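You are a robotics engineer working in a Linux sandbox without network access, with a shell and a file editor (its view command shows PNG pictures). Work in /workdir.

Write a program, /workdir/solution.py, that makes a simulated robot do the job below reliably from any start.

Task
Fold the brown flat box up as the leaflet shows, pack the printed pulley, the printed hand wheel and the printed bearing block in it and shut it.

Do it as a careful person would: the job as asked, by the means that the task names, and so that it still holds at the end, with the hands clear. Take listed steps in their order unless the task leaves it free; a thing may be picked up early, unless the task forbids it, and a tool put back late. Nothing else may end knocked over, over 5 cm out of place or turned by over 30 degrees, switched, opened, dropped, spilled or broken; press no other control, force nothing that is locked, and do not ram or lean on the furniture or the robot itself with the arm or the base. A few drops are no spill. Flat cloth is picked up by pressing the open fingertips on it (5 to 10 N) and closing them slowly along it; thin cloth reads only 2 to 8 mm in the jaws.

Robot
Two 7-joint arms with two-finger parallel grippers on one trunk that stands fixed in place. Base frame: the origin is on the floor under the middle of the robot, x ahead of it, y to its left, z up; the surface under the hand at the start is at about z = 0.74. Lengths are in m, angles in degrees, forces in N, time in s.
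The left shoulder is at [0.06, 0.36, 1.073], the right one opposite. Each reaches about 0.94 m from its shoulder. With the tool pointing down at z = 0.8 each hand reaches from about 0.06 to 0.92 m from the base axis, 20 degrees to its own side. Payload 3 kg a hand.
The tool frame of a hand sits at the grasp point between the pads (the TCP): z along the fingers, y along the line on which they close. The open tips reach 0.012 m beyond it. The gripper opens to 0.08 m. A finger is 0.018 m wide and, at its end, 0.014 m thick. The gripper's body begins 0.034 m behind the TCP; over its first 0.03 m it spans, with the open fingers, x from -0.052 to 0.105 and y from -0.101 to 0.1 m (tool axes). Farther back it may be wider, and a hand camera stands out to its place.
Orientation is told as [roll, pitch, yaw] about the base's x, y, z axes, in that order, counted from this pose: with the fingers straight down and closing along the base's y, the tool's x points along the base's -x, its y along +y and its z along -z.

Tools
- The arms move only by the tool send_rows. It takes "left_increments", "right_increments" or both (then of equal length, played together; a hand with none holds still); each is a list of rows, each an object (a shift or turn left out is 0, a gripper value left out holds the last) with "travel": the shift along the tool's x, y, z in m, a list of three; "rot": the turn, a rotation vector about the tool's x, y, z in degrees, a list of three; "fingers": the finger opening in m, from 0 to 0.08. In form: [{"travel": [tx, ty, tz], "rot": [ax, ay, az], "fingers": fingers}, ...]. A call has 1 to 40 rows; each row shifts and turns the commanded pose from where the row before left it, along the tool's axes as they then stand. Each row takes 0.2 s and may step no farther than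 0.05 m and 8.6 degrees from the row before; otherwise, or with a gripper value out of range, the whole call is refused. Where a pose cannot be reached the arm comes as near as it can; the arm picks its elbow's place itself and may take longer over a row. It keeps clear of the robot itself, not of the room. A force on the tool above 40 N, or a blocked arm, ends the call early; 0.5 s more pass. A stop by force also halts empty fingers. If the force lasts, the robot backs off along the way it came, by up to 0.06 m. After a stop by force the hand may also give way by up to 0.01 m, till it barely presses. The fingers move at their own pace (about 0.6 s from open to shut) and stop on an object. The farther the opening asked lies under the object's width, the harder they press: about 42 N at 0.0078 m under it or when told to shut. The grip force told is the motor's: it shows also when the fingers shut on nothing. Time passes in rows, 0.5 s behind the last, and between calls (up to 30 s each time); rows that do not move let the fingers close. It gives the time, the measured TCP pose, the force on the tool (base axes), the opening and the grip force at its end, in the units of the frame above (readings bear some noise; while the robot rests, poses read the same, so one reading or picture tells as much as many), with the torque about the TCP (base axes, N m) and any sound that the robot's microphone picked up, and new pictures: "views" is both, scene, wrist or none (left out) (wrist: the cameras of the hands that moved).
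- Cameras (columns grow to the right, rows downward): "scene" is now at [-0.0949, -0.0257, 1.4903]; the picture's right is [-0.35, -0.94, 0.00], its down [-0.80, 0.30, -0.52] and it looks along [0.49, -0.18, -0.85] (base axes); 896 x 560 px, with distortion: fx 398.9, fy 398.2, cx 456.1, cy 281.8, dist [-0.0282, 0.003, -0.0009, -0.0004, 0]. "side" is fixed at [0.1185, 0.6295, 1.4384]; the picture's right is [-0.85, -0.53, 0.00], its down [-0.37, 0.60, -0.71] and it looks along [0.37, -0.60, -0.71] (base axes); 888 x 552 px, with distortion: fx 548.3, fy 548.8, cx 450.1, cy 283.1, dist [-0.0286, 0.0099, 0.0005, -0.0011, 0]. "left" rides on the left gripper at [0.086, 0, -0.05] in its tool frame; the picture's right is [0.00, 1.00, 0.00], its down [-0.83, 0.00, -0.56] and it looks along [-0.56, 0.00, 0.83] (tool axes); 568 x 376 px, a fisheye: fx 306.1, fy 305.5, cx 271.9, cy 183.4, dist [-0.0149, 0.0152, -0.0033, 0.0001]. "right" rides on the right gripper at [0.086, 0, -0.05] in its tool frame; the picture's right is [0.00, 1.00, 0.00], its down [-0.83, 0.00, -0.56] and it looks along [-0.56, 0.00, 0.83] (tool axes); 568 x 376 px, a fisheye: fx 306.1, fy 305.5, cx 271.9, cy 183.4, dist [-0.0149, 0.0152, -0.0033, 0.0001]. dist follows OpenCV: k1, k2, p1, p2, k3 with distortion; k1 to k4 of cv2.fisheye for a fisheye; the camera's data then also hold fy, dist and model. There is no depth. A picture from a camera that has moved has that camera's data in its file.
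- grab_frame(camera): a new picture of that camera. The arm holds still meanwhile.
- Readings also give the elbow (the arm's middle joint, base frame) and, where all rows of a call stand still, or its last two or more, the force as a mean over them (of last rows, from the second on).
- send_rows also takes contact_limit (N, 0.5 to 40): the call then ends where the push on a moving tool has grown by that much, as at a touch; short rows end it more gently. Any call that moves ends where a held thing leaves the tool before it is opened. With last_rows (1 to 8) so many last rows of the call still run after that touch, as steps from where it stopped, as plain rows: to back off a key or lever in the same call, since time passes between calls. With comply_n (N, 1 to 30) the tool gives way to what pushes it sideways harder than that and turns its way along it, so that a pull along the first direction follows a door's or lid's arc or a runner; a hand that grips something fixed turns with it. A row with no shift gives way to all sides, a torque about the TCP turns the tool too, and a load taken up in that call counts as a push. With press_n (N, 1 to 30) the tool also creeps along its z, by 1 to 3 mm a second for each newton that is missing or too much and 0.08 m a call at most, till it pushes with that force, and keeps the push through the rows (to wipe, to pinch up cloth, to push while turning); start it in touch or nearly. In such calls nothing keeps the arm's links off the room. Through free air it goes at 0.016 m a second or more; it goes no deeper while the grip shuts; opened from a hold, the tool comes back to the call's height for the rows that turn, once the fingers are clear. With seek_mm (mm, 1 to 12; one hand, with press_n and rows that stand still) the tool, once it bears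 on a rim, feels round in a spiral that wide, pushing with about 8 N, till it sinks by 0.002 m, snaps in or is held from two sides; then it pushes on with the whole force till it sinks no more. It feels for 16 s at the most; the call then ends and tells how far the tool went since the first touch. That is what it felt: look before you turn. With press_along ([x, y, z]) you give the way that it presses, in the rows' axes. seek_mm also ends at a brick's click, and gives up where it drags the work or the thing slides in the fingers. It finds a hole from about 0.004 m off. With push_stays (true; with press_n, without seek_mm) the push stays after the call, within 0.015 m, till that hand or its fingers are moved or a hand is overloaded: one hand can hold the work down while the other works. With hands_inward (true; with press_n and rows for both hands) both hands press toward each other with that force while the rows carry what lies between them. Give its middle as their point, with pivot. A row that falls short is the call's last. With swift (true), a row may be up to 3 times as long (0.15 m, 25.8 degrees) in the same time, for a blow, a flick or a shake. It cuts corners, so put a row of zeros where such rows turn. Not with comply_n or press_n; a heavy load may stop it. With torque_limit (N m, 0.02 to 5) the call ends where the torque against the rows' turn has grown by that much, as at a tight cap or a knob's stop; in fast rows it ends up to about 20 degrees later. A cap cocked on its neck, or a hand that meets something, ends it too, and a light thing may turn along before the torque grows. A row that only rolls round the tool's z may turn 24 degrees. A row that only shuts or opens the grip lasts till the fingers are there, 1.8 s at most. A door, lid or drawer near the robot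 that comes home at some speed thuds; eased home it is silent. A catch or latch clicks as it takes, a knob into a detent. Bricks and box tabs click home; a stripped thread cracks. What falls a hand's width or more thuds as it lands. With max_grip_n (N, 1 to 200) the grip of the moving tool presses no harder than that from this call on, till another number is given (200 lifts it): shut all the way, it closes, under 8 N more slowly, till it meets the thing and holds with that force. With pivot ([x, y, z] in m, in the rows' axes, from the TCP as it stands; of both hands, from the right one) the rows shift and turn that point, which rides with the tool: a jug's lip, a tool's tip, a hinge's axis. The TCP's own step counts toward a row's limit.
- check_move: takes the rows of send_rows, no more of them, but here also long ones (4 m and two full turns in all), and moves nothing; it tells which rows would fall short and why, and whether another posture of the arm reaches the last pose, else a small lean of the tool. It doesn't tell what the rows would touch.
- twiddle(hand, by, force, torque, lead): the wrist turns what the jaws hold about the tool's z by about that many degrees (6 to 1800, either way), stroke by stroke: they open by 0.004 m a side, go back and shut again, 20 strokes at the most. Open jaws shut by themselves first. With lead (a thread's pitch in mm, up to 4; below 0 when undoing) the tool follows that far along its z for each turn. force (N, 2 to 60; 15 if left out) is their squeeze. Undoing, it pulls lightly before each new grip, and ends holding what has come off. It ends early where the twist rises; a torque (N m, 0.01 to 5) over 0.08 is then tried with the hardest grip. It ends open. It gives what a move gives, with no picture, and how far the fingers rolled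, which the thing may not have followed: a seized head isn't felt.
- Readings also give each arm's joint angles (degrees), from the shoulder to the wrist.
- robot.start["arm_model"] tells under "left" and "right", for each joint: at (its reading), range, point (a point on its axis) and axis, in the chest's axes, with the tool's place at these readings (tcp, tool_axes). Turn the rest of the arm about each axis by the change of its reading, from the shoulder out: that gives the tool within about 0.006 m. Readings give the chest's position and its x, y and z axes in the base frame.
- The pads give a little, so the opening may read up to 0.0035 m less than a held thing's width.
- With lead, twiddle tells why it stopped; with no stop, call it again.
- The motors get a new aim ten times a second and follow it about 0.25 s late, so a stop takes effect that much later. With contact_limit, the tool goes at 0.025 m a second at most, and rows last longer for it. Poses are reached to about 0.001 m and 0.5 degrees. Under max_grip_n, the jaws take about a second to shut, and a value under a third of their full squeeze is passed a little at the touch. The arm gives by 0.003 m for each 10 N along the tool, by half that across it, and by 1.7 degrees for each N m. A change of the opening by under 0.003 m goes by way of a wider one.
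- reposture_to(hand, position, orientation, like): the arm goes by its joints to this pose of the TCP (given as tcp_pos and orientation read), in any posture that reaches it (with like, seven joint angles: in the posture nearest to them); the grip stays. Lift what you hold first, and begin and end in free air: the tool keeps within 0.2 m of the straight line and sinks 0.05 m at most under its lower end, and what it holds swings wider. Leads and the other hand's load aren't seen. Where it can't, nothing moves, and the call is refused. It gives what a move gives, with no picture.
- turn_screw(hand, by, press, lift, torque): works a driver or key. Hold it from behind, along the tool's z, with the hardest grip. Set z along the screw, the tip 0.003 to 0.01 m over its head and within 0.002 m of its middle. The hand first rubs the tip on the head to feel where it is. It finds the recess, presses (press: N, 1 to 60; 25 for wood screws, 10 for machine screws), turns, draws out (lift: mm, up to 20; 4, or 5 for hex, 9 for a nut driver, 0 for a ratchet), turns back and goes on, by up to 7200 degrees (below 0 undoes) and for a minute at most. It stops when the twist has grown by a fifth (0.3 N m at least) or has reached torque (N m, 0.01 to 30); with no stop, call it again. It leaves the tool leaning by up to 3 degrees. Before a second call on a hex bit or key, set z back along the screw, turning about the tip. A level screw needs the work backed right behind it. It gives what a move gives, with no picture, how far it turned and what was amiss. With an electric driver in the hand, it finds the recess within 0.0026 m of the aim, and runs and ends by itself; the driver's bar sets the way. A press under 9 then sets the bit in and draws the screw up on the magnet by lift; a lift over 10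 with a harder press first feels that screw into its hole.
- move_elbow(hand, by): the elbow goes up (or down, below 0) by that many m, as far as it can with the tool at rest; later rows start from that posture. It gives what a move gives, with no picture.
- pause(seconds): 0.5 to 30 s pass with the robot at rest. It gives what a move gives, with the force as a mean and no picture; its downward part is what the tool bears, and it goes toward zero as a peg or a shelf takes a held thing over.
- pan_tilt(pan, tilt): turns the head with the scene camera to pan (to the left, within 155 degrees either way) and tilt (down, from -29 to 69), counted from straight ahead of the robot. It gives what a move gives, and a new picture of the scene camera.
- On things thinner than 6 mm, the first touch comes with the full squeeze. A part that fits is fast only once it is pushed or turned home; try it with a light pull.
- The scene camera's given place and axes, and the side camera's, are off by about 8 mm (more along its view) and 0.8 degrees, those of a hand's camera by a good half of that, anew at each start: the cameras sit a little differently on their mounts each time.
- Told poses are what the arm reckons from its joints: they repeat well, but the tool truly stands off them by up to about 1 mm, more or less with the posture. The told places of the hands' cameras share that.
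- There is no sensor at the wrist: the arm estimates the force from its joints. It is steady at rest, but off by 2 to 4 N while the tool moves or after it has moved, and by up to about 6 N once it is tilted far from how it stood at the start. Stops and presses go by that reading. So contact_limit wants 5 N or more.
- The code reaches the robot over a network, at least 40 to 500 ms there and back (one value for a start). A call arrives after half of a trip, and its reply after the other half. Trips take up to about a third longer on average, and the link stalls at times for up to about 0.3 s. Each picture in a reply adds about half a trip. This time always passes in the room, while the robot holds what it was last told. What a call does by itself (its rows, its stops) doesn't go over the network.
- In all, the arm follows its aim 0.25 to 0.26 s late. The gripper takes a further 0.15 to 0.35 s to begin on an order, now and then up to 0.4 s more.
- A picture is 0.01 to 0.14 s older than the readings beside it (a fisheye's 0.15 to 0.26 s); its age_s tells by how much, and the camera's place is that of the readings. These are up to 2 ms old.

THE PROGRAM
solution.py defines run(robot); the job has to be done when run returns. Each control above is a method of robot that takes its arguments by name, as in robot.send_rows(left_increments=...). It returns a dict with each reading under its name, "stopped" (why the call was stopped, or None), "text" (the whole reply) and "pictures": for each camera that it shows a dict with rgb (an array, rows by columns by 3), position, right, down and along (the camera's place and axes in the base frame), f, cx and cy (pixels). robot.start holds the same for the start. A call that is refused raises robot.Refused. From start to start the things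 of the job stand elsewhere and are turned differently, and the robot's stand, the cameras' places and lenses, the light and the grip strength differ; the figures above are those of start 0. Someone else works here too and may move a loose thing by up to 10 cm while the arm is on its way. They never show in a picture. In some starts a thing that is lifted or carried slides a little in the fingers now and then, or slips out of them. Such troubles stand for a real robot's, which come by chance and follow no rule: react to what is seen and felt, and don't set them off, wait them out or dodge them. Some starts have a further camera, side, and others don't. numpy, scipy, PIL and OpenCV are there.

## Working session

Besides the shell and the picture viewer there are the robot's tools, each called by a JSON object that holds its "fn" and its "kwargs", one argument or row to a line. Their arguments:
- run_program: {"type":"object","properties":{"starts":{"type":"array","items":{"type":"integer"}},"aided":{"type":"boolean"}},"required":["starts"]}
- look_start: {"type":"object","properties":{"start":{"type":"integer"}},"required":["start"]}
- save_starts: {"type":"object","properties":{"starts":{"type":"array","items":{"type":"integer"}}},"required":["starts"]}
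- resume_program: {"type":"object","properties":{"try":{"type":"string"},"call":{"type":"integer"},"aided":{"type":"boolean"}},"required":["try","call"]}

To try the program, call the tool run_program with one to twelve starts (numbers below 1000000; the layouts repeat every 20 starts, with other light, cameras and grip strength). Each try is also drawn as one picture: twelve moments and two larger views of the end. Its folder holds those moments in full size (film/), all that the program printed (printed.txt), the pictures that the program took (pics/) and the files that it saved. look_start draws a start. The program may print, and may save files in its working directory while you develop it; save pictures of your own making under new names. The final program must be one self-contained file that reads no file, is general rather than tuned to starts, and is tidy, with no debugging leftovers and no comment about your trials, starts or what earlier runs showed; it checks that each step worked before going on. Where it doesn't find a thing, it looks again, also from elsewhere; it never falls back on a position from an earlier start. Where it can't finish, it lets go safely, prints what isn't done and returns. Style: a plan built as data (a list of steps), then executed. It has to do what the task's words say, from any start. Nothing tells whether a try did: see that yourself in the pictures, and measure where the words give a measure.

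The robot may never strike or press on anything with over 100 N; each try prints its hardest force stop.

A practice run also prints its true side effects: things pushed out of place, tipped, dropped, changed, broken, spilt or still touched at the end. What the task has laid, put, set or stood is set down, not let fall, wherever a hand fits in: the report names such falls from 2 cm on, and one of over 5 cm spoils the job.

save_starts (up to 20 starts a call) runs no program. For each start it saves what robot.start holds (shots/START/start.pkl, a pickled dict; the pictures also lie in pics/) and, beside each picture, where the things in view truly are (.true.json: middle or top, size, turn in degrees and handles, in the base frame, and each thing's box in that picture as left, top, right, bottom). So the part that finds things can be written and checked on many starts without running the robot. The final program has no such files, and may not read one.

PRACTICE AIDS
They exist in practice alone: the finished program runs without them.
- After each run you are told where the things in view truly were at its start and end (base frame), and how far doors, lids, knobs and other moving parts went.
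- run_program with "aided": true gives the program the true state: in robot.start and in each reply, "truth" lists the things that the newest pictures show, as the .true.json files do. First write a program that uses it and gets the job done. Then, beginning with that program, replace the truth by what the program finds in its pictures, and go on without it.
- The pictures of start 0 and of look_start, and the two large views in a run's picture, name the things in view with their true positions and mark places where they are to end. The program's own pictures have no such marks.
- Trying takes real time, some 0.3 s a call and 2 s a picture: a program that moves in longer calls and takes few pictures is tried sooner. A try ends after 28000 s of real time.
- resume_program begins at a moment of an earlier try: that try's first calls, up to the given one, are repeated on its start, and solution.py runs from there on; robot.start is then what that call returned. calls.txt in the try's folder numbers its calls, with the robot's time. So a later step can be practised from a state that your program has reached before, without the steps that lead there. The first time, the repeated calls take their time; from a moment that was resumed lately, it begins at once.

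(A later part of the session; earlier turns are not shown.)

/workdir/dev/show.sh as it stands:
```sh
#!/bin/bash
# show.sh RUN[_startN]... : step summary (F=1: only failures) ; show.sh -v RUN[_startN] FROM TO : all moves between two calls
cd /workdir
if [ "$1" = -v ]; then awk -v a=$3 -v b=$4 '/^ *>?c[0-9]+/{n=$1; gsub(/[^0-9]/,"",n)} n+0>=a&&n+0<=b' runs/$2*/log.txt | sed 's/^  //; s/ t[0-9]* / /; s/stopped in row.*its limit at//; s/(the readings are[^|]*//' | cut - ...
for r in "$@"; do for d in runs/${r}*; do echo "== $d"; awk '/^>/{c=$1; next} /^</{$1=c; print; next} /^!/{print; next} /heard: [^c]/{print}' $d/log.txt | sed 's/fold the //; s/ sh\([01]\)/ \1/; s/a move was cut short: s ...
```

```bash
cd /workdir && sed -n 296,392p dev/steps.py
```

```text
# Where the box is best laid for a stretch of the work, between which bounds the arms can do that work, and which
# rectangles (x, y to x, y in the box's frame) want free table.
Stage = namedtuple('Stage', 'best low high room')
STAGES = {'walls': Stage((0.46, 0.12), (0.36, 0.02), (0.5, 0.28), [(-0.075, -0.15, 0.24, 0.2), (-0.075, -0.2, 0.09, 0.31)]),
          'wings': Stage((0.47, -0.07), (0.36, -0.09), (0.49, 0.0), [(-0.075, 0.15, 0.23, 0.36), (-0.075, -0.13, 0.11, 0.15)]),
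          'lid': Stage((0.47, -0.07), (0.42, -0.09), (0.49, 0.0), [(-0.075, -0.19, 0.14, 0.4)])}
LID_REACH = FLAP_Y - END_Y
GRIP_Z = 0.01
FLOOR_HOLD = pose(-0.035, 0.048, 0.03, -90, (12, 8))


class Job(Eyes):
    def place_for(self, stage):
        """The place with the most room, also between the front wall and the parts that still lie about."""
        best, low, high, room = STAGES[stage]
        room = [Grid(r[:2], r[2:], 0.005).xy for r in room]
        about = [place.xy for name, place in self.table.parts.items() if not self.holds(name)]

        def cost(xy):
            lack = sum(1 - ROOM.read(self.table.top, xy + points).mean() for points in room)
            crowding = sum(max(0, np.interp(abs(x), [0.05, 0.07, 0.115, 0.135, 0.17, 0.2], [0.27, 0.235, 0.235, 0.18, 0.18, -1]) + y)
                           for x, y in np.reshape(about, (-1, 2)) - xy)
            return 30 * lack + 10 * crowding + np.linalg.norm(xy - best)

        return Frame(*min(Grid(low, np.add(high, 0.001), 0.01).xy.reshape(-1, 2), key=cost), 0)

    def lies_at(self, goal):
        return np.linalg.norm(self.box.xy - goal.xy) < 0.02 and abs(wrap(self.box.yaw - goal.yaw)) < 7

    def slide(self, stage):
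        """Takes the box by its near side and slides it to its place, turning it where it is farthest from its neighbours."""
        goal, angle = self.place_for(stage), self.angles['near side']
        if self.lies_at(goal):
            return
        grip = pose(-SIDE_X - 0.032 * cosd(angle), -0.03, CARD / 2 + 0.032 * sind(angle), 90, (angle - 90, 0), 0.035)
        above = grip + np.array([-0.05 * cosd(angle), 0, 0.05, 0, 0, 0, 0])
        self.approach(right=above)
        self.go(right=[grip], step=0.02)
        self.grip_card('right', changed(grip, jaws=0))
        turning = min(self.box.xy[0], goal.xy[0]), max(self.box.xy[1], goal.xy[1])
        way = [Frame(*turning, self.box.yaw), Frame(*turning, goal.yaw), goal]
        self.go(right=[self.box.into(place.out(changed(grip, jaws=0))) for place in way], step=0.012, turn=3)
        self.box = goal
        self.go(right=[grip])
        self.go(right=[above])

    def in_place(self, stage):
        self.look()
        return self.lies_at(self.place_for(stage))

    def grip_card(self, hand, grip, thickness=CARD):
        self.gripper = hand
        self.go(**{hand: [grip]}, step=0.004)
        if not -0.002 < self.arms.width(hand) - thickness < 0.003:
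            raise Trouble('the jaws did not close on the card as they should')

    def fold_side(self, where):
        sx, hand = ACROSS[where], {'near': 'right', 'far': 'left'}[where]
        s, holder = AWAY[hand], OTHER[hand]
        hold = pose(-sx * 0.025, -s * 0.045, 0.03, 0, (-sx * 12, -s * 18))
        middle, end = (Panel((sx * SIDE_X, s * y), (sx, 0), SIDE_L, -s * 90) for y in (0.018, 0.066))
        self.approach(**{holder: hold, hand: changed(middle.finger(SIDE_L + 0.006, 0.1), y=s * 0.05)})
        self.pin(holder, hold, (sx * 4, 0))
        if self.angles.get(where + ' side', 0) < 25:
            self.start_panel(hand, middle, 66, 0.036)
        self.finish_panel(hand, end, 140, 0.041, (0, s * 11), hold=9, firmly=True)

    def fold_ear(self, where, end):
        """Takes an ear in the jaws and turns it about its crease; the front ears keep some spring against their wall."""
        sx, sy, side, top = ACROSS[where], ALONG[end], self.angles[where + ' side'], {'front': 138, 'back': 152}[end]
        hand = 'left' if (where, end) == ('far', 'back') else 'right'
        hold = pose(0, -0.17, 0.03, 90, jaws=0.07) if hand == 'left' else pose(0.055, 0.295, 0.03, -90, (15, 12))
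        up, out = np.array([sx * cosd(side), 0, sind(side)]), np.array([sx * sind(side), 0, -cosd(side)])
        root = np.array([sx * SIDE_X, sy * SIDE_Y, CARD / 2]) + 0.03 * up
        self.go(**{OTHER[hand]: self.over(OTHER[hand], hold),
                   hand: self.over(hand, pose(*root[:2], CLEAR, self.at(hand)[3], jaws=0.03))})
        first = self.easy_yaw(hand, 90 + sx * sy * top / 2) - sx * sy * top / 2

        def grip(a, jaws, lift=0.0):
            p = root + 0.045 * (np.array([0, sy * cosd(a), 0]) - out * sind(a)) + lift * up
            return pose(*p, first + sx * sy * a, (sx * (90 - side), 0), jaws)

        start = max(0, self.angles.get(f'{where} {end} ear', 0))
        self.approach(**{hand: grip(start, 0.03, 0.05)})
        self.pin(OTHER[hand], hold, newtons=24)
        self.arms.settle(hand)
        self.go(**{hand: [grip(start, 0.03)]}, step=0.02)
        self.grip_card(hand, grip(start, 0.001))
        self.go(**{hand: [grip(a, 0.001) for a in np.linspace(start, top, 20)[1:]]}, turn=8.2)
        self.arms.pause(5)
        self.go(**{hand: [grip(a, 0.001) for a in np.linspace(top, 92, 9)[1:]]})
        self.go(**{hand: [grip(92, 0.025)]})
        self.go(**{hand: [grip(92, 0.025, 0.055)]}, step=0.02)

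    def raise_front(self):
        front = Panel((0, -END_Y), (0, -1), FRONT_L, 0)
```

```bash
cd /workdir && cat dev/vision.py
```

```text
# ---------------------------------------------------------------- the box
# Its own frame: the origin is the middle of its floor, y points to the lid's end, x away from the robot.

CARD = 0.003
WALL = 0.0525                               # height of the creases on top of the walls
SIDE_X, SIDE_Y, SIDE_L = 0.0866, 0.0883, 0.0514
END_Y, LID_Y, ROLL_Y = 0.0916, 0.1426, 0.1495
FRONT_L = 0.107                             # front wall, wall top and inner wall in a row
WING_X, WING_L = 0.082, 0.043
FLAP_Y, FLAP_L = 0.3157, 0.0423
ACROSS, ALONG = {'near': -1, 'far': 1}, {'front': -1, 'back': 1}


def strip(half, y0, y1, half1=None):
    return [(-half, y0), (half, y0), (half1 or half, y1), (-(half1 or half), y1)]


def panel_table():
    """Name -> (parent, a point of the crease, outward direction, outline), all in the flat blank."""
    inner = [(0.0838, -ROLL_Y), (0.0812, -0.1988), (0.064, -0.1988), (0.063, -0.202), (0.031, -0.202), (0.030, -0.1988)]
    panels = {'floor': (None, None, None, strip(SIDE_X, -END_Y, END_Y)),
              'front': ('floor', (0, -END_Y), (0, -1), strip(0.084, -END_Y, -LID_Y)),
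              'top': ('front', (0, -LID_Y), (0, -1), strip(0.084, -LID_Y, -ROLL_Y)),
              'inner': ('top', (0, -ROLL_Y), (0, -1), inner + [(-x, y) for x, y in inner[::-1]]),
              'back': ('floor', (0, END_Y), (0, 1), strip(0.084, END_Y, LID_Y)),
              'lid': ('back', (0, LID_Y), (0, 1), strip(0.083, LID_Y, FLAP_Y)),
              'flap': ('lid', (0, FLAP_Y), (0, 1), strip(0.0776, FLAP_Y, 0.3587, 0.0656))}
    side = [(SIDE_X, -SIDE_Y), (SIDE_X + SIDE_L, -SIDE_Y), (SIDE_X + SIDE_L, SIDE_Y), (SIDE_X, SIDE_Y)]
    wing = [(WING_X, 0.148), (0.0915, 0.152), (0.101, 0.1587), (0.110, 0.169), (0.1178, 0.1817), (WING_X + WING_L, 0.199),
            (WING_X + WING_L, 0.293), (WING_X, 0.309)]
    for where, sx in ACROSS.items():
        panels[where + ' side'] = ('floor', (sx * SIDE_X, 0), (sx, 0), [(sx * x, y) for x, y in side])
        panels[where + ' wing'] = ('lid', (sx * WING_X, 0), (sx, 0), [(sx * x, y) for x, y in wing])
        for end, sy in ALONG.items():
            tip = 0.1476 - 0.0009 * sy
            ear = [(0.0895, SIDE_Y), (0.136, SIDE_Y), (0.136, 0.128), (0.126, tip), (0.0895, tip)]
            panels[f'{where} {end} ear'] = (where + ' side', (0, sy * SIDE_Y), (0, sy), [(sx * x, sy * y) for x, y in ear])
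    return panels


PANELS = panel_table()


def along_outline(outline, gap=0.004):
    """Points on the two faces of a panel along its outline."""
    corners = np.array(outline + outline[:1], float)
    flat = np.vstack([np.linspace(a, b, max(1, round(np.linalg.norm(b - a) / gap)), endpoint=False)
                      for a, b in zip(corners, corners[1:])])
    return np.stack([np.c_[flat, np.full(len(flat), z)] for z in (0, CARD)])


RIMS = {name: along_outline(panel[3]) for name, panel in PANELS.items()}


def folded(box, angles):
    """The outlines of all panels in the base frame: name -> [face, point, xyz]."""
    places, rims = {None: (Rotation.from_euler('z', box.yaw, degrees=True).as_matrix(), np.r_[box.xy, TABLE_Z])}, {}
    for name, (parent, crease, outward, _) in PANELS.items():
        R, t = places[parent]
        if angles.get(name):
            Q = Rotation.from_rotvec(np.array([outward[1], -outward[0], 0]) * angles[name], degrees=True).as_matrix()
            pivot = np.r_[crease, CARD / 2]
            R, t = R @ Q, t + R @ (pivot - Q @ pivot)
        places[name] = R, t
        rims[name] = RIMS[name] @ R.T + t
    return rims


# ---------------------------------------------------------------- pictures

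MOUNT_SPREAD = {'scene': np.r_[0.008, 0.008, 0.014, np.radians([0.8] * 3)],
                'right': np.r_[[0.005] * 3, np.radians([0.5] * 3)]}


class Picture:
    """A picture with its camera. Colours are told against the table's, which takes the light's cast out."""

    def __init__(self, camera, data, mounts, around):
        self.camera, self.data, self.mounts = camera, data, mounts
        self.shape = data['rgb'].shape[:2]
        light = np.log(cv2.GaussianBlur(data['rgb'].astype(np.float32), (0, 0), 0.6) + 4)
        self.colour = np.dstack([light[..., 0] - light[..., 2], light[..., 1] - light[..., 2], light[..., 1]])
        near = self.flatten(self.colour, Grid(np.add(around, -0.3), np.add(around, 0.3), 0.006)).reshape(-1, 3)
        near = near[np.isfinite(near[:, 0])]
        if len(near) < 200:
            raise Trouble('the table is out of view')
        table = near[near[:, 0] < np.percentile(near[:, 0], 25)]
        for _ in range(3):
            table = near[(np.abs(near - np.median(table, axis=0)) < [0.07, 0.05, 0.4]).all(axis=1)]
        self.colour -= np.median(table, axis=0)

    def project(self, points, mount=None):
        data, mount = self.data, self.mounts[self.camera] if mount is None else mount
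        seen = (points - data['position']) @ np.array([data['right'], data['down'], data['along']]).T
        x, y, z = np.moveaxis((seen - mount[:3]) @ Rotation.from_rotvec(mount[3:]).as_matrix(), -1, 0)
        k = data['dist']
        if data['model'] == 'fisheye':
            r = np.hypot(x, y) + 1e-9
            t = np.minimum(np.arctan2(r, z), 1.5)
            scale = t * np.polyval([k[3], k[2], k[1], k[0], 1], t * t) / r
            u, v = x * scale, y * scale
        else:
            a, b = x / np.maximum(z, 0.05), y / np.maximum(z, 0.05)
            r2 = np.minimum(a * a + b * b, 4)
            scale = np.polyval([k[4], k[1], k[0], 1], r2)
            u = a * scale + 2 * k[2] * a * b + k[3] * (r2 + 2 * a * a)
            v = b * scale + k[2] * (r2 + 2 * b * b) + 2 * k[3] * a * b
        return np.stack([data['f'] * u + data['cx'], data['fy'] * v + data['cy']], axis=-1)

    @staticmethod
    def sample(layer, pixels, outside=np.nan):
        pixels = pixels.astype(np.float32)
        return cv2.remap(layer, pixels[..., 0], pixels[..., 1], cv2.INTER_LINEAR, borderValue=(outside,) * 3)

    def flatten(self, layer, grid, z=0.0):
        """A layer of the picture as seen from straight above, on a level at this height."""
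        return self.sample(layer, self.project(np.dstack([grid.xy, np.full(grid.xy.shape[:2], TABLE_Z + z)])))

    def cardness(self):
        """From -1 on the table to 1 on card; 0 on what is too gaudy for either."""
        warm, green = self.colour[..., 0], self.colour[..., 1]
        return np.clip(warm / 0.15 - 2.3, -1, 1) * (np.abs(green - 0.6 * warm) < 0.2) * (warm < 1.3)

    def card(self):
        warm, green = self.colour[..., 0], self.colour[..., 1]
        return ((np.abs(warm - 0.62) < 0.2) & (np.abs(green - 0.6 * warm) < 0.1)).astype(np.uint8)

    def bare(self):
        warm, green, bright = np.moveaxis(cv2.GaussianBlur(self.colour, (0, 0), 1), -1, 0)
        return ((np.abs(warm) < 0.075) & (np.abs(green) < 0.06) & (np.abs(bright + 0.25) < 0.7)).astype(np.float32)

    def shade(self, part):
        """The pixels that have a part's colour."""
        warm, green = self.colour[..., 0], self.colour[..., 1]
        return {'teal': (warm < -0.2) & (green > -0.05), 'red': (warm - 1.65 * green > 0.42) & (green < 0.3),
                'yellow': (green > 0.62) & (warm > 0.8)}[part.colour].astype(np.float32)

    def cover(self, rims):
        """Where the panels hide the table."""
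        mask = np.zeros(self.shape, np.uint8)
        for rim in rims.values():
            faces = np.round(self.project(rim) * 16).astype(np.int32)
            for outline in (faces[0], faces[1], faces.mean(axis=0).astype(np.int32)):
                cv2.fillPoly(mask, [outline], 1, shift=4)
        return mask.astype(np.float32)

    def edges(self, rims, search):
        """Measures the edge of the card wherever the model has one against the table.

        Gives the model's points (as indices), the outward directions, the measured places along these, and how
        many points were tried."""
        points = np.concatenate(list(rims.values()), axis=1)
        ahead = np.concatenate([np.roll(rim, -1, axis=1) for rim in rims.values()], axis=1)
        faces = self.project(points)
        tangent = self.project(ahead[0]) - faces[0]
        length = np.linalg.norm(tangent, axis=1)
        index = np.tile(np.flatnonzero(length > 0.6), 2)
        tangent = tangent[index] / length[index, None]
        normal = tangent[:, ::-1] * [1, -1] * np.repeat([1, -1], len(index) // 2)[:, None]
        face = (((faces[1] - faces[0])[index] * normal).sum(axis=1) > 0).astype(int)
        pixel = faces[face, index]
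        beyond = pixel[:, None] + normal[:, None] * np.array([1.8, 3.5, 6])[:, None]
        free = (self.sample(self.cover(rims), beyond, 1) < 0.25).all(axis=1)
        index, face, pixel, normal, tangent = (a[free] for a in (index, face, pixel, normal, tangent))
        if not len(index):
            return (face, index), normal, np.zeros(0), 0
        distance = np.linalg.norm(points[0].mean(axis=0) - self.data['position'])
        reach = max(2, round(search * self.data['f'] / distance))
        steps = np.arange(-2 * reach - 7, 2 * reach + 8) / 2
        line = pixel[:, None] + normal[:, None] * steps[:, None]
        warm = np.mean([self.sample(self.colour[..., 0], line + tangent[:, None] * s) for s in (-1, 0, 1)], axis=0)
        windows = np.lib.stride_tricks.sliding_window_view(np.clip(np.nan_to_num(warm, nan=0.3), -0.1, 0.65), 15, axis=1)
        inside, outside = windows[..., :4].mean(axis=2), windows[..., -4:].mean(axis=2)
        best = (windows[..., :7].mean(axis=2) - windows[..., -7:].mean(axis=2)).argmax(axis=1)
        rows = np.arange(len(best))
        inside, outside, window = inside[rows, best], outside[rows, best], windows[rows, best]
        share = (window[:, 3:-3] - outside[:, None]) / np.maximum(inside - outside, 0.1)[:, None]
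        offset = steps[best + 7] + (share.sum(axis=1) - 4.5) / 2
        good = (inside > 0.4) & (outside < 0.16) & (np.abs(offset) < reach + 1)
        return (face[good], index[good]), normal[good], ((pixel * normal).sum(axis=1) + offset)[good], len(good)


class Grid:
    """Squares on the table: rows run along x, columns along y."""

    def __init__(self, low, high, size):
        self.size = size
        self.x, self.y = (np.arange(a, b, size) for a, b in zip(low, high))
        self.xy = np.stack(np.meshgrid(self.x, self.y, indexing='ij'), axis=-1)

    def read(self, layer, xy):
        """A layer's values at these places."""
        index = np.round((np.asarray(xy) - self.xy[0, 0]) / self.size).astype(int)
        return layer[tuple(np.moveaxis(np.clip(index, 0, np.array(layer.shape) - 1), -1, 0))]


def search_box(picture, angles):
    """Where on the whole table the box's shape covers the most card."""
    grid = Grid((-0.2, -0.8), (1.3, 1.0), 0.006)
    card = np.nan_to_num(picture.flatten(picture.cardness(), grid))
    half, best = 64, (-np.inf, None)
    for yaw in range(-180, 180, 4):
        shape = np.zeros((2 * half + 1,) * 2, np.uint8)
        for rim in folded(Frame(0, 0, yaw), angles).values():
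            cv2.fillPoly(shape, [np.round(rim[0, :, 1::-1] / grid.size + half).astype(np.int32)], 1)
        weights = 2.0 * shape - cv2.dilate(shape, np.ones((7, 7), np.uint8))
        _, score, _, (column, row) = cv2.minMaxLoc(cv2.matchTemplate(card, weights.astype(np.float32), cv2.TM_CCORR))
        if score > best[0]:
            best = score, Frame(*grid.xy[row + half, column + half], yaw)
    return best[1]


def best_shape(pictures, box, angles, shapes):
    """Of these sets of angles, the one with which the box covers the most card and the least table; in doubt the first."""
    cards = [picture.cardness() for picture in pictures]

    def score(rank):
        rims = folded(box, {**angles, **shapes[rank]})
        return sum((picture.cover(rims) * card).sum() for picture, card in zip(pictures, cards)) - 5 * rank

    return shapes[max(range(len(shapes)), key=score)]


def fit_box(pictures, box, angles, loose, calibrate=False, searches=(0.02, 0.012, 0.006, 0.003, 0.003)):
    """Fits the box's place and the angles in `loose` (name -> spread) to the edges of the card.

    With `calibrate` it also corrects the cameras' mounts. Gives the place, the angles and the share of the
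    outline that was found where the fit has it."""
    cameras = sorted({picture.camera for picture in pictures}) if calibrate else []
    mounts = pictures[0].mounts
    values = np.concatenate([box.xy, [box.yaw], [angles.get(name, 0) for name in loose]] + [mounts[c] for c in cameras])
    prior = np.r_[values[:3 + len(loose)], np.zeros(6 * len(cameras))]
    spread = np.concatenate([[0.05, 0.05, 10], list(loose.values())] + [MOUNT_SPREAD[c] for c in cameras])

    def unpack(v):
        return Frame(*v[:3]), {**angles, **dict(zip(loose, v[3:]))}, {**mounts, **dict(zip(cameras, v[3 + len(loose):].reshape(-1, 6)))}

    def misfit(v):
        place, bent, mount = unpack(v)
        points = np.concatenate(list(folded(place, bent).values()), axis=1)
        return np.concatenate([(picture.project(points[index], mount[picture.camera]) * normal).sum(axis=1) - edge
                               for picture, (index, normal, edge, _) in zip(pictures, found)])

    for search in searches:
        found = [picture.edges(folded(*unpack(values)[:2]), search) for picture in pictures]
        errors = misfit(values)
        slopes = np.stack([(misfit(values + 0.01 * step) - errors) / 0.01 for step in np.diag(spread)], axis=1)
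        change = np.zeros(len(values))
        for scale in (4, 2, 1):
            weights = 0.3 / (1 + ((errors + slopes @ change) / (scale * (0.3 + 100 * search))) ** 2)
            change = -np.linalg.solve(slopes.T * weights @ slopes + np.eye(len(values)),
                                      slopes.T * weights @ errors + (values - prior) / spread)
        values = values + change * spread
        mounts.update(unpack(values)[2])
    share = (np.abs(misfit(values)) < 1.2).sum() / max(1, sum(f[3] for f in found))
    return *unpack(values)[:2], share


# ---------------------------------------------------------------- the table and the parts

Part = namedtuple('Part', 'colour length width place')
PARTS = {'pulley': Part('teal', 0.048, 0.048, (-0.04, 0.026)),
         'hand wheel': Part('red', 0.05, 0.05, (0.04, 0.026)),
         'bearing block': Part('yellow', 0.064, 0.036, (0.0, -0.028))}
PART_H = 0.02
ROOM = Grid((-0.05, -0.7), (1.15, 0.9), 0.004)


def patches(mask):
    """The convex outlines of the patches in a mask."""
    mask = cv2.morphologyEx((mask > 0.5).astype(np.uint8), cv2.MORPH_CLOSE, np.ones((3, 3), np.uint8))
    return [cv2.convexHull(c) for c in cv2.findContours(mask, cv2.RETR_EXTERNAL, cv2.CHAIN_APPROX_SIMPLE)[0]]


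def find_part(picture, part, grid, where=None):
    """A part's place, with x along its length: its outline is what its colour covers both at its foot and at its top."""
    shade, levels = picture.shade(part), []
    for z in (0.002, PART_H):
        level = np.zeros(grid.xy.shape[:2], np.uint8)
        for outline in patches(picture.flatten(shade, grid, z)):
            cv2.fillConvexPoly(level, outline, 1)
        levels.append(level)
    best, found = 0.8, None
    for outline in patches(levels[0] & levels[1]):
        corners = cv2.boxPoints(cv2.minAreaRect(outline))[:, ::-1] * grid.size + grid.xy[0, 0]
        short, long = sorted((corners[1] - corners[0], corners[2] - corners[1]), key=np.linalg.norm)
        sizes = np.linalg.norm([long, short], axis=1) + grid.size
        misfit, middle = np.abs(np.log(sizes / (part.length, part.width))).max(), corners.mean(axis=0)
        if misfit < best and (where is None or ROOM.read(where, middle)):
            best, found = misfit, Frame(*middle, np.degrees(np.arctan2(long[1], long[0])))
    return found


class Table:
    """What the scene camera shows: the parts, and the table top as far as nothing but they and the box lie on it."""

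    def __init__(self, scene, box, angles):
        hidden = cv2.dilate(scene.cover(folded(box, angles)), np.ones((9, 9), np.uint8))
        top = (scene.flatten(np.maximum(scene.bare(), hidden), ROOM) > 0.5).astype(np.uint8)
        labels = cv2.connectedComponents(cv2.morphologyEx(top, cv2.MORPH_OPEN, np.ones((3, 3), np.uint8)))[1]
        top = (labels == ROOM.read(labels, box.xy)).astype(np.uint8)
        near = cv2.dilate(top, np.ones((19, 19), np.uint8))
        places = {name: find_part(scene, part, ROOM, near) for name, part in PARTS.items()}
        self.parts = {name: place for name, place in places.items() if place}
        for name in self.parts:
            blot = cv2.dilate(scene.shade(PARTS[name]), np.ones((11, 11), np.uint8))
            top |= (scene.flatten(blot, ROOM) > 0.5) & (np.linalg.norm(ROOM.xy - self.parts[name].xy, axis=2) < 0.07)
        self.top = cv2.morphologyEx(top, cv2.MORPH_CLOSE, np.ones((5, 5), np.uint8))

    def gap(self, points, but):
        """How near these points come to any part but one."""
        gaps = [np.linalg.norm(points - place.xy, axis=-1).min() - np.hypot(*outline_of(PARTS[name]).T).max()
                for name, place in self.parts.items() if name != but]
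        return min(gaps + [1.0])


def outline_of(part):
    a = np.arange(0, 360, 30)
    disc = np.c_[cosd(a), sind(a)]
    return (disc if part.length == part.width else np.clip(2 * disc, -1, 1)) * (part.length / 2, part.width / 2)
```

```bash
cd /workdir && cat dev/dbg.py && cat dev/dry.py && cat dev/t_all.py && cat dev/vis.py
```

```text
# ---- development add-on
import pickle, json, sys
LOG=open('log.txt','a'); ST=open('state.jsonl','a'); TXT=open('text.txt','a')
def log(*a): print(*a,file=LOG,flush=True)
def f4(v): return '['+' '.join('%.1f'%(x*1000) for x in v)+']'
def f1(v): return '['+' '.join('%.0f'%x for x in v)+']'
SHORT={'right side':'Rs','left side':'Ls','right back ear':'Rbe','left back ear':'Lbe','right front ear':'Rfe','left front ear':'Lfe','front wall':'fw','wall top':'top','inner wall':'in','back wall':'bw','lid':'lid','lid flap':'flap','right lid wing':'Rw','left lid wing':'Lw'}
MINE={'far side':'Rs','near side':'Ls','far back ear':'Rbe','near back ear':'Lbe','far front ear':'Rfe','near front ear':'Lfe','front':'fw','top':'top','inner':'in','back':'bw','lid':'lid','flap':'flap','far wing':'Rw','near wing':'Lw'}
class Truth:
    def __init__(s): s.ang={}; s.things={}; s.shown={}; s.n=0; s.calls=globals().get('CALL0',0); s.job=None; s.pics=[]; s.share=0
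    def take(s,r):
        for t in r.get('truth') or []:
            n=t['name']; s.things[n]=t
            if n.startswith('brown flat box ') and 'now' in t: s.ang[SHORT[n[15:]]]=t['now']
    def news(s,fr):
        A=dict(s.ang)
        if 'brown flat box' in s.things:
            b=s.things['brown flat box']; A['box']='%s y%.0f t%s'%(f1(np.r_[fr.local(b['centre'][:2]),b['centre'][2]-.741]*1000),b['yaw']-fr.yaw,b['tilt'])
        out=[]
        for k,v in sorted(A.items()):
            o=s.shown.get(k,0.0)
            if (v!=o) if k=='box' else abs(v-o)>0.7: out.append('%s=%s'%(k,v if k=='box' else '%.0f'%v)); s.shown[k]=v
        return ' '.join(out)
T=Truth()
class Spy:
    def __init__(s,r): s._r=r; s.start=r.start; s.Refused=r.Refused; T.take(r.start)
    def __getattr__(s,k):
        f=getattr(s._r,k)
        def g(**kw):
            r=f(**kw); T.calls+=1; T.take(r); print('--',T.calls,k,'\n'+r['text'],file=TXT,flush=True)
            return r
        return g
def report(arms,fr,hands,tag=''):
    known=('clock','left_','right_','chest','head','left joints','right joints','stops so far','the force on the tool changed by as much')
    extra=[l[:130] for l in arms.last['text'].split('\n') if l and not l.startswith(known)]
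    s=''
    for h in hands:
        m=fr.into(arms.measured(h)); e=m-fr.into(arms.aim[h]); F=arms.force(h); F=np.r_[F[:2]@turn2(fr.yaw),F[2]]
        s+=' %s%s e%s F%s'%(h[0].upper(),f4(m[:3]),f4(e[:3]),f1(F))+(' w%.1f'%(m[6]*1000) if m[6]>0.001 else '')+(' rot%s'%f1(e[3:6]) if abs(e[3:6]).max()>1.5 else '')
    log('  c%d t%.0f'%(T.calls,arms.last['clock']),tag+s,'STOP' if arms.last['stopped'] else '',*extra,'|',T.news(fr))
_move=Arms.move
def move(self,ways,*a,**k):
    r=_move(self,ways,*a,**k); f=sys._getframe(1)
    while f.f_code.co_name in('go','approach','lower'): f=f.f_back
    report(self,T.job.box,ways,f.f_code.co_name); return r
Arms.move=move
_picture=Eyes.picture
def picture(self,camera):
    p=_picture(self,camera); name='v%03d_%s'%(T.calls,camera); T.pics.append(name)
    cv2.imwrite(name+'.png',p.data['rgb'][...,::-1])
    pickle.dump(({k:v for k,v in p.data.items() if k!='rgb'},T.things,T.ang,{k:v.copy() for k,v in self.mounts.items()},[*self.box.xy,self.box.yaw],self.angles),open(name+'.pkl','wb')); return p
Eyes.picture=picture
_fit=fit_box
def fit_box(*a,**k):
    r=_fit(*a,**k); T.share=r[2]; return r
def state(job,number):
    print(json.dumps(dict(call=T.calls,number=number,box=[*job.box.xy,job.box.yaw],angles=job.angles,mounts={k:v.tolist() for k,v in job.mounts.items()},aim={k:v.tolist() for k,v in job.arms.aim.items()},clicks=job.arms.clicks)),file=ST,flush=True)
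_attempt=attempt
def attempt(job,step,task):
    if task is step.action: state(job,ALL.index(step)); log('>c%d t%.0f'%(T.calls,job.arms.last['clock']),step.name); T.pics=[]
    r=_attempt(job,step,task)
    if task is step.check:
        b=T.things.get('brown flat box'); o='(%.3f %.3f %.0f)'%(*job.box.xy,job.box.yaw)
        if b: o+=' err%s %.1f'%(f1(job.box.local(b['centre'][:2])*1000),b['yaw']-job.box.yaw)
        focus=[MINE[k] for k in task[1:2] if k in MINE]
        o+=' '+' '.join('%s=%.0f/%.0f'%(MINE[k],v,T.ang.get(MINE[k],-99)) for k,v in job.angles.items() if MINE[k] in focus or abs(v-T.ang.get(MINE[k],v))>5 or not b)
        if 'pack' in step.name:
            t=T.things.get('printed '+task[1]); p=job.table.parts.get(task[1]); o+=' part %s true %s'%(p and f1(job.box.local(p.xy)*1000),t and f1(np.r_[job.box.local(t['centre'][:2]),t['centre'][2]-.74]*1000))
        log('<','ok' if r else 'FAIL',step.name,'sh%.2f'%T.share,o)
    return r
_print=print
def print(*a,**k):
    if 'file' not in k: log('!',*a)
    _print(*a,**k)
_init=Eyes.__init__
def init(self,robot):
    _init(self,robot); T.job=self
    if 'STATE' in globals():
        self.box=Frame(*STATE['box']); self.angles=STATE['angles']; self.mounts.update({k:np.array(v) for k,v in STATE['mounts'].items()})
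        self.arms.aim={k:np.array(v) for k,v in STATE['aim'].items()}; self.arms.clicks=STATE['clicks']
        self.scene=self.picture('scene'); self.table=Table(self.scene,self.box,self.angles)
Eyes.__init__=init
ALL=list(PLAN); _run=run
def run(robot):
    PLAN[:]=ALL[globals().get('STATE',{}).get('number',0):globals().get('UNTIL',99)]
    _run(Spy(robot))
"""dry-run helpers: exec this file. job(x,y,yaw,start) -> (fake, job) with touch and vision stubbed"""
import sys,os; sys.path.insert(0,'/workdir/dev'); os.chdir('/tmp')
from fake import Fake
exec(''.join(open('/workdir/dev/'+f).read() for f in('core.py','vision.py','steps.py','plan.py')))
class DryJob(Job):
    def pin(s,hand,spot,drag=(0,0),newtons=26,level=CARD,hover=0): s.go(**{hand:[changed(spot,z=level+.5*corner_drop(spot))]})
    def feel_floor(s,hand,panel): s.go(**{hand:[panel.finger(panel.length-.012,.003)]}); return .0005
    def feel_rim(s,hand,panel,floor): s.go(**{hand:[panel.finger(panel.length+.005,.01),panel.finger(panel.length,floor)]}); return panel.length
    def bears(s,*a): return True
    def picture(s,camera): return None
    def expect_unmoved(s): pass
    def grip_card(s,hand,grip,t=0): s.go(**{hand:[grip]})
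    def go(s,step=.04,turn=8.,options=None,**w):
        r=Job.go(s,max(step,.015),max(turn,5),options,**w)
        if TRACE: f=s.robot; mc=f.minc; print('%-16s'%(sys._getframe(1).f_code.co_name+':%d'%sys._getframe(1).f_lineno),f.summary(),mc[1:3],*[h[0]+str(s.arms.joints(h).round().astype(int)) for h in w])
        return r
TRACE=False
def job(x,y,yaw=0,n=2,leaflet=False):
    f=Fake(n)
    if not leaflet: f.things.pop('box leaflet',None)
    j=DryJob(f); j.box=Frame(x,y,yaw); j.angles={'flap':64}
    for h in HANDS: j.arms.reposture(h,REST[h],POSTURE[h]); j.arms.aim[h]=REST[h].copy(); f.f[h]=0
    f.reset(); return f,j
def test(x,y,cmds,yaw=0,n=2,leaflet=False):
    o=[]
    for c in cmds:
        f,j=job(x,y,yaw,n,leaflet); j.angles={'near side':81,'far side':81}
        if 'shut' in c: j.angles['flap']=64
        if 'side' in c: j.angles={}
        if 'front()' in c: w=j.arms.width; j.arms.width=lambda h:.009 if abs(j.at(h)[2]-.012)<1e-4 else w(h)
        exec(c,globals(),{'j':j}); j.rest(*HANDS); o.append(f.summary())
    return '|'.join(o)
exec(open('/workdir/dev/dry.py').read())
from shots import *
def short(f):
    o=''
    if f.minc[0]<.012: o+=' c%.0f'%(f.minc[0]*1000)
    if f.minf<.012: o+=' f%.0f'%(f.minf*1000)
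    if f.short>.0015: o+=' s%.0f'%(f.short*1000)
    if f.lim<3: o+=' j%.0f'%f.lim
    if f.leaf<.015: o+=' L%.0f'%(f.leaf*1000)
    f.reset(); return o
for n in eval(sys.argv[1]):
    T=things(n); s=start(n); b=T['brown flat box']; f=Fake(n); j=DryJob(f); M={'scene':np.zeros(6)}
    p=Picture('scene',s['pictures']['scene'],M,(.5,.1))
    bx=fit_box([p],search_box(p,{}),{}, {},True,(.03,.02,.012,.006,.003))[0]
    j.table=Table(p,bx,{}); j.box=Frame(*b['centre'][:2],b['yaw']); out=[]
    if 'box leaflet' not in T: pass
    def do(name,fn,at=None):
        fn(); j.rest(*HANDS); o=short(f)
        if at is not None: j.view(j.box.point((0,at))); j.rest('right'); v=short(f); o+=(' view:'+v if v else '')
        if o: out.append(name+':'+o)
    def survey():
        j.rest(*HANDS); [j.view(j.box.point((0,.04)),y) for y in (180,90,0)]
    do('survey',survey); do('near',lambda:j.fold_side('near'),0); j.angles['near side']=81
    do('slide',lambda:j.slide('walls'),0); P=[j.box.xy.round(2)]
    do('far',lambda:j.fold_side('far')); j.angles['far side']=81
    for e in ALONG:
        for w in ACROSS: do(w+e,lambda:j.fold_ear(w,e),.12*ALONG[e])
    W=j.arms.width; j.arms.width=lambda h:.009
    do('raise',j.raise_front,-.12); j.angles['front']=42; do('roll',j.roll_front); j.angles['near side']=89
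    for k,part in PARTS.items():
        j.arms.width=lambda h:part.width; pl=j.table.parts[k]; find_part_=find_part; find_part=lambda *a:pl
        do(k,lambda:j.pack(k)); find_part=find_part_; j.table.parts[k]=Frame(*j.box.point(part.place),0)
    j.arms.width=W
    do('slide2',lambda:j.slide('wings')); P.append(j.box.xy.round(2)); j.table.parts={}
    do('fwing',j.fold_far_wing,.22); do('nwing',j.fold_near_wing,.22)
    do('slide3',lambda:j.slide('lid')); P.append(j.box.xy.round(2))
    do('flap',j.fold_flap,.34); j.angles['flap']=64; do('shut',j.shut)
    print(n,*P,' | '.join(out),flush=True)
"""offline helpers"""
import sys,pickle,glob,json,time; sys.path.insert(0,'/workdir/dev')
exec(''.join(open('/workdir/dev/'+f).read() for f in('core.py','vision.py','steps.py')))
from shots import *
from montage import montage
MINE={'far side':'Rs','near side':'Ls','far back ear':'Rbe','near back ear':'Lbe','far front ear':'Rfe','near front ear':'Lfe','front':'fw','top':'top','inner':'in','back':'bw','lid':'lid','flap':'flap','far wing':'Rw','near wing':'Lw'}
def load(run,call,mounts=None):
    """Picture with .things .true (angles) .tbox .box .angles (the program's belief when it was taken)"""
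    f=glob.glob('/workdir/runs/%03d_*/v%03d_*.pkl'%(run,call))[0]; d,th,ang,M,box,angles=pickle.load(open(f,'rb')); cam=f[:-4].split('_')[-1]
    d['rgb']=cv2.imread(f[:-4]+'.png')[...,::-1].copy()
    around=(.5,.1) if cam=='scene' else (np.array(d['position'])+.06*np.array(d['along']))[:2]
    p=Picture(cam,d,mounts or M,around); p.things=th; p.true={k:ang.get(v,0) for k,v in MINE.items()}; p.box=Frame(*box); p.angles=angles
    b=th.get('brown flat box'); p.tbox=b and Frame(*b['centre'][:2],b['yaw']); return p
def draw(pic,box,angles,scale=2,search=0.003,crop=True):
    im=cv2.resize(pic.data['rgb'][...,::-1],None,fx=scale,fy=scale,interpolation=cv2.INTER_CUBIC); rims=folded(box,angles)
    for r in rims.values():
        for u in pic.project(r[1]): cv2.circle(im,tuple(np.round((u+.5)*scale-.5).astype(int)),0,(255,0,0),-1)
    idx,n,e,_=pic.edges(rims,search); P=np.concatenate(list(rims.values()),1); u=pic.project(P[idx]); d=e-(u*n).sum(1)
    for q,dd in zip(u+n*d[:,None],d): cv2.circle(im,tuple(np.round((q+.5)*scale-.5).astype(int)),1,(0,255,0) if abs(dd)<1.2 else (0,0,255),-1)
    if crop:
        a=pic.project(P[0]); lo=np.maximum(a.min(0)-25,0)*scale; hi=(a.max(0)+25)*scale; im=im[int(lo[1]):int(hi[1]),int(lo[0]):int(hi[0])]
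    return im
def new_mounts(): return {'scene':np.zeros(6),'right':np.zeros(6),'left':np.zeros(6)}
def fm(m): return '[%s | %s]'%(' '.join('%.1f'%x for x in m[:3]*1000),' '.join('%.2f'%x for x in np.degrees(m[3:])))
```

```bash
cd /workdir && ls runs | tail -8 && W=220 dev/show.sh -v 049_start25 220 300
```

```text
045_start2
046_start2
047_start2
048_start2
049_start20
049_start22
049_start25
049_start31
c221 view R[22.5 -123.0 180.6] e[-0.4 0.3 0.6] F[1 0 -1] w79.6  | 
c224 rest R[19.4 -443.2 220.7] e[-0.5 -0.6 0.7] F[0 0 -2]  | 
< ok raise the front wall sh0.75 (0.483 0.139 6) err[0 0] -0.2 Lbe=80/88
>c225 roll the front wall over and lock it
c226 roll_front L[-35.2 48.9 28.6] e[-0.2 0.9 -1.4] F[1 0 0] R[-0.0 -234.5 30.3] e[-0.0 0.5 1.4] F[-0 1 -1] w23.9  | box=[0 0 0] y-0 t0 fw=32
c228 pin L[-34.8 48.6 8.6] e[0.2 0.6 -0.5] F[-1 0 1]  | 
c229 pin L[-34.8 48.2 4.6] e[3.1 -0.8 7.4] F[1 -1 22]  | box=[0 1 0] y-0 t0
c230 pin L[-34.9 48.2 4.5] e[2.7 0.4 8.8] F[-2 2 26]  | 
c231 roll_front R[-0.2 -99.4 77.3] e[-0.2 -0.1 0.4] F[0 -1 -1] w23.9  | Lfe=88 Ls=80 Rfe=88 Rs=78 box=[0 0 0] y-0 t0 fw=82 in=7 top=36
c232 roll_front R[-0.0 -87.6 70.8] e[-0.0 0.3 1.9] F[0 1 2] w24.2  | Lfe=91 Rfe=93 box=[1 0 0] y-0 t0 fw=87 in=10 top=42
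c233 roll_front R[-0.2 -82.7 64.7] e[-0.2 0.1 2.8] F[0 1 5] w24.4  | Lfe=92 Rfe=95 Rs=79 in=16 top=47
c234 roll_front R[-0.0 -89.3 61.4] e[-0.0 1.6 3.4] F[-0 4 5] w24.6  | Lfe=88 Ls=81 Rfe=90 fw=83 top=52
c235 roll_front R[0.1 -87.4 56.5] e[0.1 1.5 6.5] F[-5 3 13] w25.3  | Ls=82 Rfe=92 Rs=81 in=30 top=53
c236 roll_front R[0.2 -86.2 49.7] e[0.2 1.7 6.7] F[-3 3 12] w25.3  | Ls=84 Rfe=91 Rs=84 in=53
c237 roll_front R[0.1 -86.5 51.5] e[0.1 0.4 1.6] F[-1 1 1] w24.8  | Rfe=88 Rs=83 in=47 top=54
c238 roll_front R[0.3 -85.2 48.5] e[0.3 0.2 4.6] F[-2 1 8] w25.1  | Lfe=89 Rfe=90 Rs=85 fw=85 in=52 top=56
c239 rest L[105.1 351.1 220.7] e[-0.6 -1.0 0.7] F[-1 -0 -0]  | Ls=85 Rfe=89 Rs=85 top=60
c241 roll_front R[0.5 -79.3 41.0] e[0.5 -0.5 1.6] F[-2 0 3] w36.1  | Lfe=92 Ls=86 Rfe=93 fw=89 in=49 top=63
c242 roll_front R[0.0 -77.8 35.1] e[0.0 -0.2 0.9] F[0 -1 1] w36.6  | Lfe=89 Rfe=89 Rs=86 box=[1 -1 0] y-0 t0 fw=87 in=62 top=64
c243 roll_front R[1.1 -76.8 27.4] e[1.1 -0.2 1.4] F[-2 -2 2] w36.6  | Lfe=92 Ls=87 Rfe=92 Rs=87 box=[1 -2 0] y-0 t0 fw=90 in=66 top=70
c244 roll_front R[0.9 -80.5 17.9] e[0.9 -0.0 0.9] F[1 0 1] w27.1  | Lfe=90 Ls=89 Rfe=90 Rs=89 box=[1 -1 0] y-0 t0 fw=89 in=72 top=83
c245 roll_front R[0.6 -84.4 12.4] e[0.6 -0.8 0.4] F[1 1 -0] w25.3  | box=[-0 -4 0] y-0 t0 in=75 top=86
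c246 grip_card R[0.3 -90.2 12.5] e[0.3 -0.7 0.5] F[0 1 2] w9.0  | Lbe=87 Rbe=87 box=[-0 -2 1] y-0 t0 fw=90 in=109 top=71
c247 roll_front R[0.4 -90.1 12.5] e[0.4 -0.6 0.5] F[-0 -0 2] w9.2  | 
c248 roll_front R[0.9 -89.5 9.0] e[0.9 -0.0 7.0] F[-3 -3 14] w9.4  | in=104 top=77
c249 roll_front R[-0.3 -90.4 10.9] e[-0.3 -0.9 -1.1] F[0 0 -0] w9.4  | box=[-1 -1 2] y-0 t0
c250 roll_front R[-0.1 -90.3 11.9] e[-0.1 -0.8 -0.1] F[0 1 -1] w49.2  | box=[-1 -3 1] y-0 t0 in=103
c251 roll_front R[0.4 -89.9 99.8] e[0.4 -0.4 -0.2] F[2 1 -3] w49.2  | 
c252 latch_front R[0.1 -88.2 60.1] e[0.1 -0.2 0.1] F[2 2 -1]  | 
c253 latch_front R[0.1 -86.6 54.7] e[0.1 1.4 9.7] F[-5 -2 20]  heard: click, click | Lfe=91 Rfe=91 box=[-1 -3 0] y-0 t0 in=97 top=83
c255 latch_front R[-0.1 -88.4 69.5] e[-0.1 -0.4 -0.5] F[0 -1 -1]  | Lfe=90 Rfe=90 box=[-1 -3 1] y-0 t0 in=93 top=86
c256 rest L[105.9 352.2 219.7] e[0.2 0.1 -0.3] F[1 1 1] R[19.8 -443.4 220.7] e[0.5 -0.1 0.7] F[-2 1 -1]  | 
c260 view R[13.6 -83.9 180.5] e[-1.3 0.3 0.5] F[1 -1 -1] w79.6  | 
c263 rest R[18.6 -443.7 219.5] e[-0.7 -0.5 -0.5] F[1 1 -1]  | 
< ok roll the front wall over and lock it sh0.81 (0.483 0.134 6) err[-0 1] -0.4 Lbe=80/87
>c264 pack the pulley
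c265 pack R[145.2 -358.6 61.9] e[1.0 -0.5 -0.1] F[1 -1 -1] w75.9  | box=[-0 1 1] y-0 t0
c268 pack R[143.5 -356.8 32.6] e[1.6 -0.9 0.6] F[0 -0 -2] w75.9  | 
c269 pack R[143.6 -357.1 9.6] e[1.7 -1.2 -0.4] F[1 0 -1] w75.9  | 
c270 pack R[143.7 -357.1 10.0] e[1.8 -1.3 0.0] F[0 -0 -1] w46.5  | 
c271 pack R[-39.2 26.8 68.4] e[2.8 0.8 -1.6] F[1 0 -2]  | 
! pack the pulley: the pulley is not in the jaws
c272 let_go L[108.4 356.4 229.8] e[0.3 -0.1 -0.1] F[-0 1 1] R[-39.9 25.7 197.6] e[-0.6 -1.1 -0.8] F[0 1 -3]  | 
c273 rest L[108.6 356.9 220.0] e[0.5 0.5 0.0] F[-0 0 1] R[20.2 -438.9 219.0] e[1.9 -0.3 -1.0] F[1 2 -1]  | 
< FAIL pack the pulley sh0.89 (0.483 0.133 6) err[-0 2] -0.4 Lbe=80/87 part [139 -362] true [138 -361 10]
>c275 pack the pulley
c276 pack R[141.3 -360.8 62.1] e[2.3 1.4 0.1] F[1 1 -0] w76.4  | box=[-0 2 1] y-0 t0
c279 pack R[140.8 -361.5 31.6] e[1.8 0.2 -0.4] F[0 1 1] w76.4  | 
c280 pack R[140.7 -361.4 9.1] e[1.7 0.2 -0.9] F[-1 0 -2] w76.4  | 
c281 pack R[140.7 -361.5 9.1] e[1.7 0.1 -0.9] F[-1 0 -1] w46.5  | 
c282 pack R[-43.5 24.7 69.6] e[-1.5 -1.3 -0.4] F[0 -0 -1]  | 
! pack the pulley: the pulley is not in the jaws
c283 let_go L[108.3 357.3 229.9] e[0.1 0.1 -0.3] F[-0 -0 1] R[-42.2 24.5 199.3] e[1.4 -0.3 -0.3] F[1 1 -3]  | 
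c284 rest L[107.2 356.5 219.8] e[-0.7 -0.3 -0.2] F[-0 1 1] R[20.5 -437.5 219.1] e[1.8 0.7 -0.9] F[1 -0 -2]  | 
< FAIL pack the pulley sh0.90 (0.483 0.133 6) err[-0 2] -0.4 Lfe=85/90 Rfe=84/90 Lbe=80/87 part [144 -364] true [145 -361 10]
c288 let_go L[107.8 356.7 229.5] e[0.1 -0.1 -0.4] F[1 -0 -0] R[19.0 -438.0 230.0] e[0.5 0.3 0.2] F[-0 1 -2]  | 
! Not done: pack the pulley; pack the hand wheel; pack the bearing block
```

View /workdir/runs/049_start25/v267_right.png

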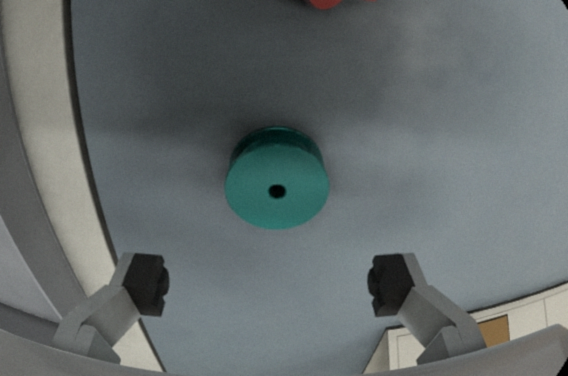

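```bash
cd /workdir && awk '/^-- 27[01] /,/^-- 272/' runs/049_start25/text.txt | grep -v "joint\|elbow\|chest\|head\|left_" | cut -c1-200; grep -n -i -B2 -A14 "pulley" runs/032*/log.txt | cut -c1-200 | head -90
```

```text
-- 270 send_rows 
clock: 484.4
right_tcp_pos: [0.6653, -0.205, 0.762]
right_orientation: [-0.3, -0.4, 6.3]
right_ft_force: [0.2, -0.4, -1.1]
right_mean force: [0.51, -0.41, -1.13]
right_ft_torque: [-0.1, -0.13, 0.12]
right_gripper_width: 0.0465
right_grasp_force: 33.3
-- 271 send_rows 
clock: 489.1
right_tcp_pos: [0.4405, 0.156, 0.8204]
right_orientation: [-0.3, -0.1, 6.0]
right_ft_force: [0.9, 0.3, -1.7]
right_ft_torque: [-0.17, 0.04, 0.04]
right_gripper_width: 0.0
right_grasp_force: 22.9
-- 272 send_rows 
1-c190 t333 peek R[-39.0 -281.6 119.4] e[1.0 -1.6 -0.6] F[0 -1 2] w79.8  | Lbe=87 Lfe=90 Ls=89 Rbe=86 Rs=89 box=[0 0 1] y0 t0 fw=89 in=91 top=88
2-c192 t335 peek R[130.6 -251.3 118.1] e[0.6 -1.3 -1.9] F[-2 -3 0] w79.8  | 
3:{'name': 'printed pulley', 'centre': [0.415, -0.152, 0.75], 'size': [0.048, 0.048, 0.02], 'yaw': 15.0, 'tilt': 0, 'foot_top_z': [0.74, 0.76]}
4-c193 t337 over R[-56.0 -281.0 39.2] e[-0.1 -0.8 -0.8] F[1 -2 -1] w79.8  | 
5-c195 t340 grip R[-55.7 -280.5 8.9] e[0.1 -0.3 -0.1] F[-1 -2 -0] w45.8  | 
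6-c196 t344 carry R[-40.0 25.5 26.1] e[-0.0 -0.5 1.1] F[-2 -1 0] w45.5  | 
7-c197 t345 set R[-40.1 25.8 13.1] e[-0.1 -0.2 0.6] F[-2 -1 -0] w45.5  | 
8-c198 t346 open R[-40.1 25.8 13.1] e[-0.1 -0.2 0.6] F[-2 -1 -0] w57.5  | box=[0 0 0] y0 t0
9-c199 t348 up R[-39.6 25.3 90.7] e[0.4 -0.7 0.7] F[1 -1 -2] w57.5  | 
10-{'name': 'printed hand wheel', 'centre': [0.559, -0.13, 0.75], 'size': [0.05, 0.049, 0.02], 'yaw': 149.0, 'tilt': 0, 'foot_top_z': [0.74, 0.76]}
11-c200 t350 over R[89.4 -264.1 39.9] e[0.6 -0.8 -0.1] F[1 1 -0] w77.5  | 
12-c202 t353 grip R[88.4 -262.2 9.3] e[-0.5 1.0 0.3] F[-1 1 1] w48.8  | 
13-c203 t357 carry R[39.8 26.3 25.9] e[-0.2 0.3 0.9] F[0 -0 0] w48.8  | 
14-c204 t358 set R[39.8 25.8 13.0] e[-0.2 -0.2 0.5] F[2 0 -1] w48.8  | 
15-c205 t359 open R[39.9 25.9 13.1] e[-0.1 -0.1 0.6] F[2 0 -0] w60.7  | 
16-c206 t361 up R[39.8 26.2 91.0] e[-0.2 0.2 1.0] F[1 0 0] w60.7  | 
17-{'name': 'printed bearing block', 'centre': [0.698, -0.115, 0.75], 'size': [0.064, 0.036, 0.02], 'yaw': -3.0, 'tilt': 0, 'foot_top_z': [0.74, 0.76]}
```

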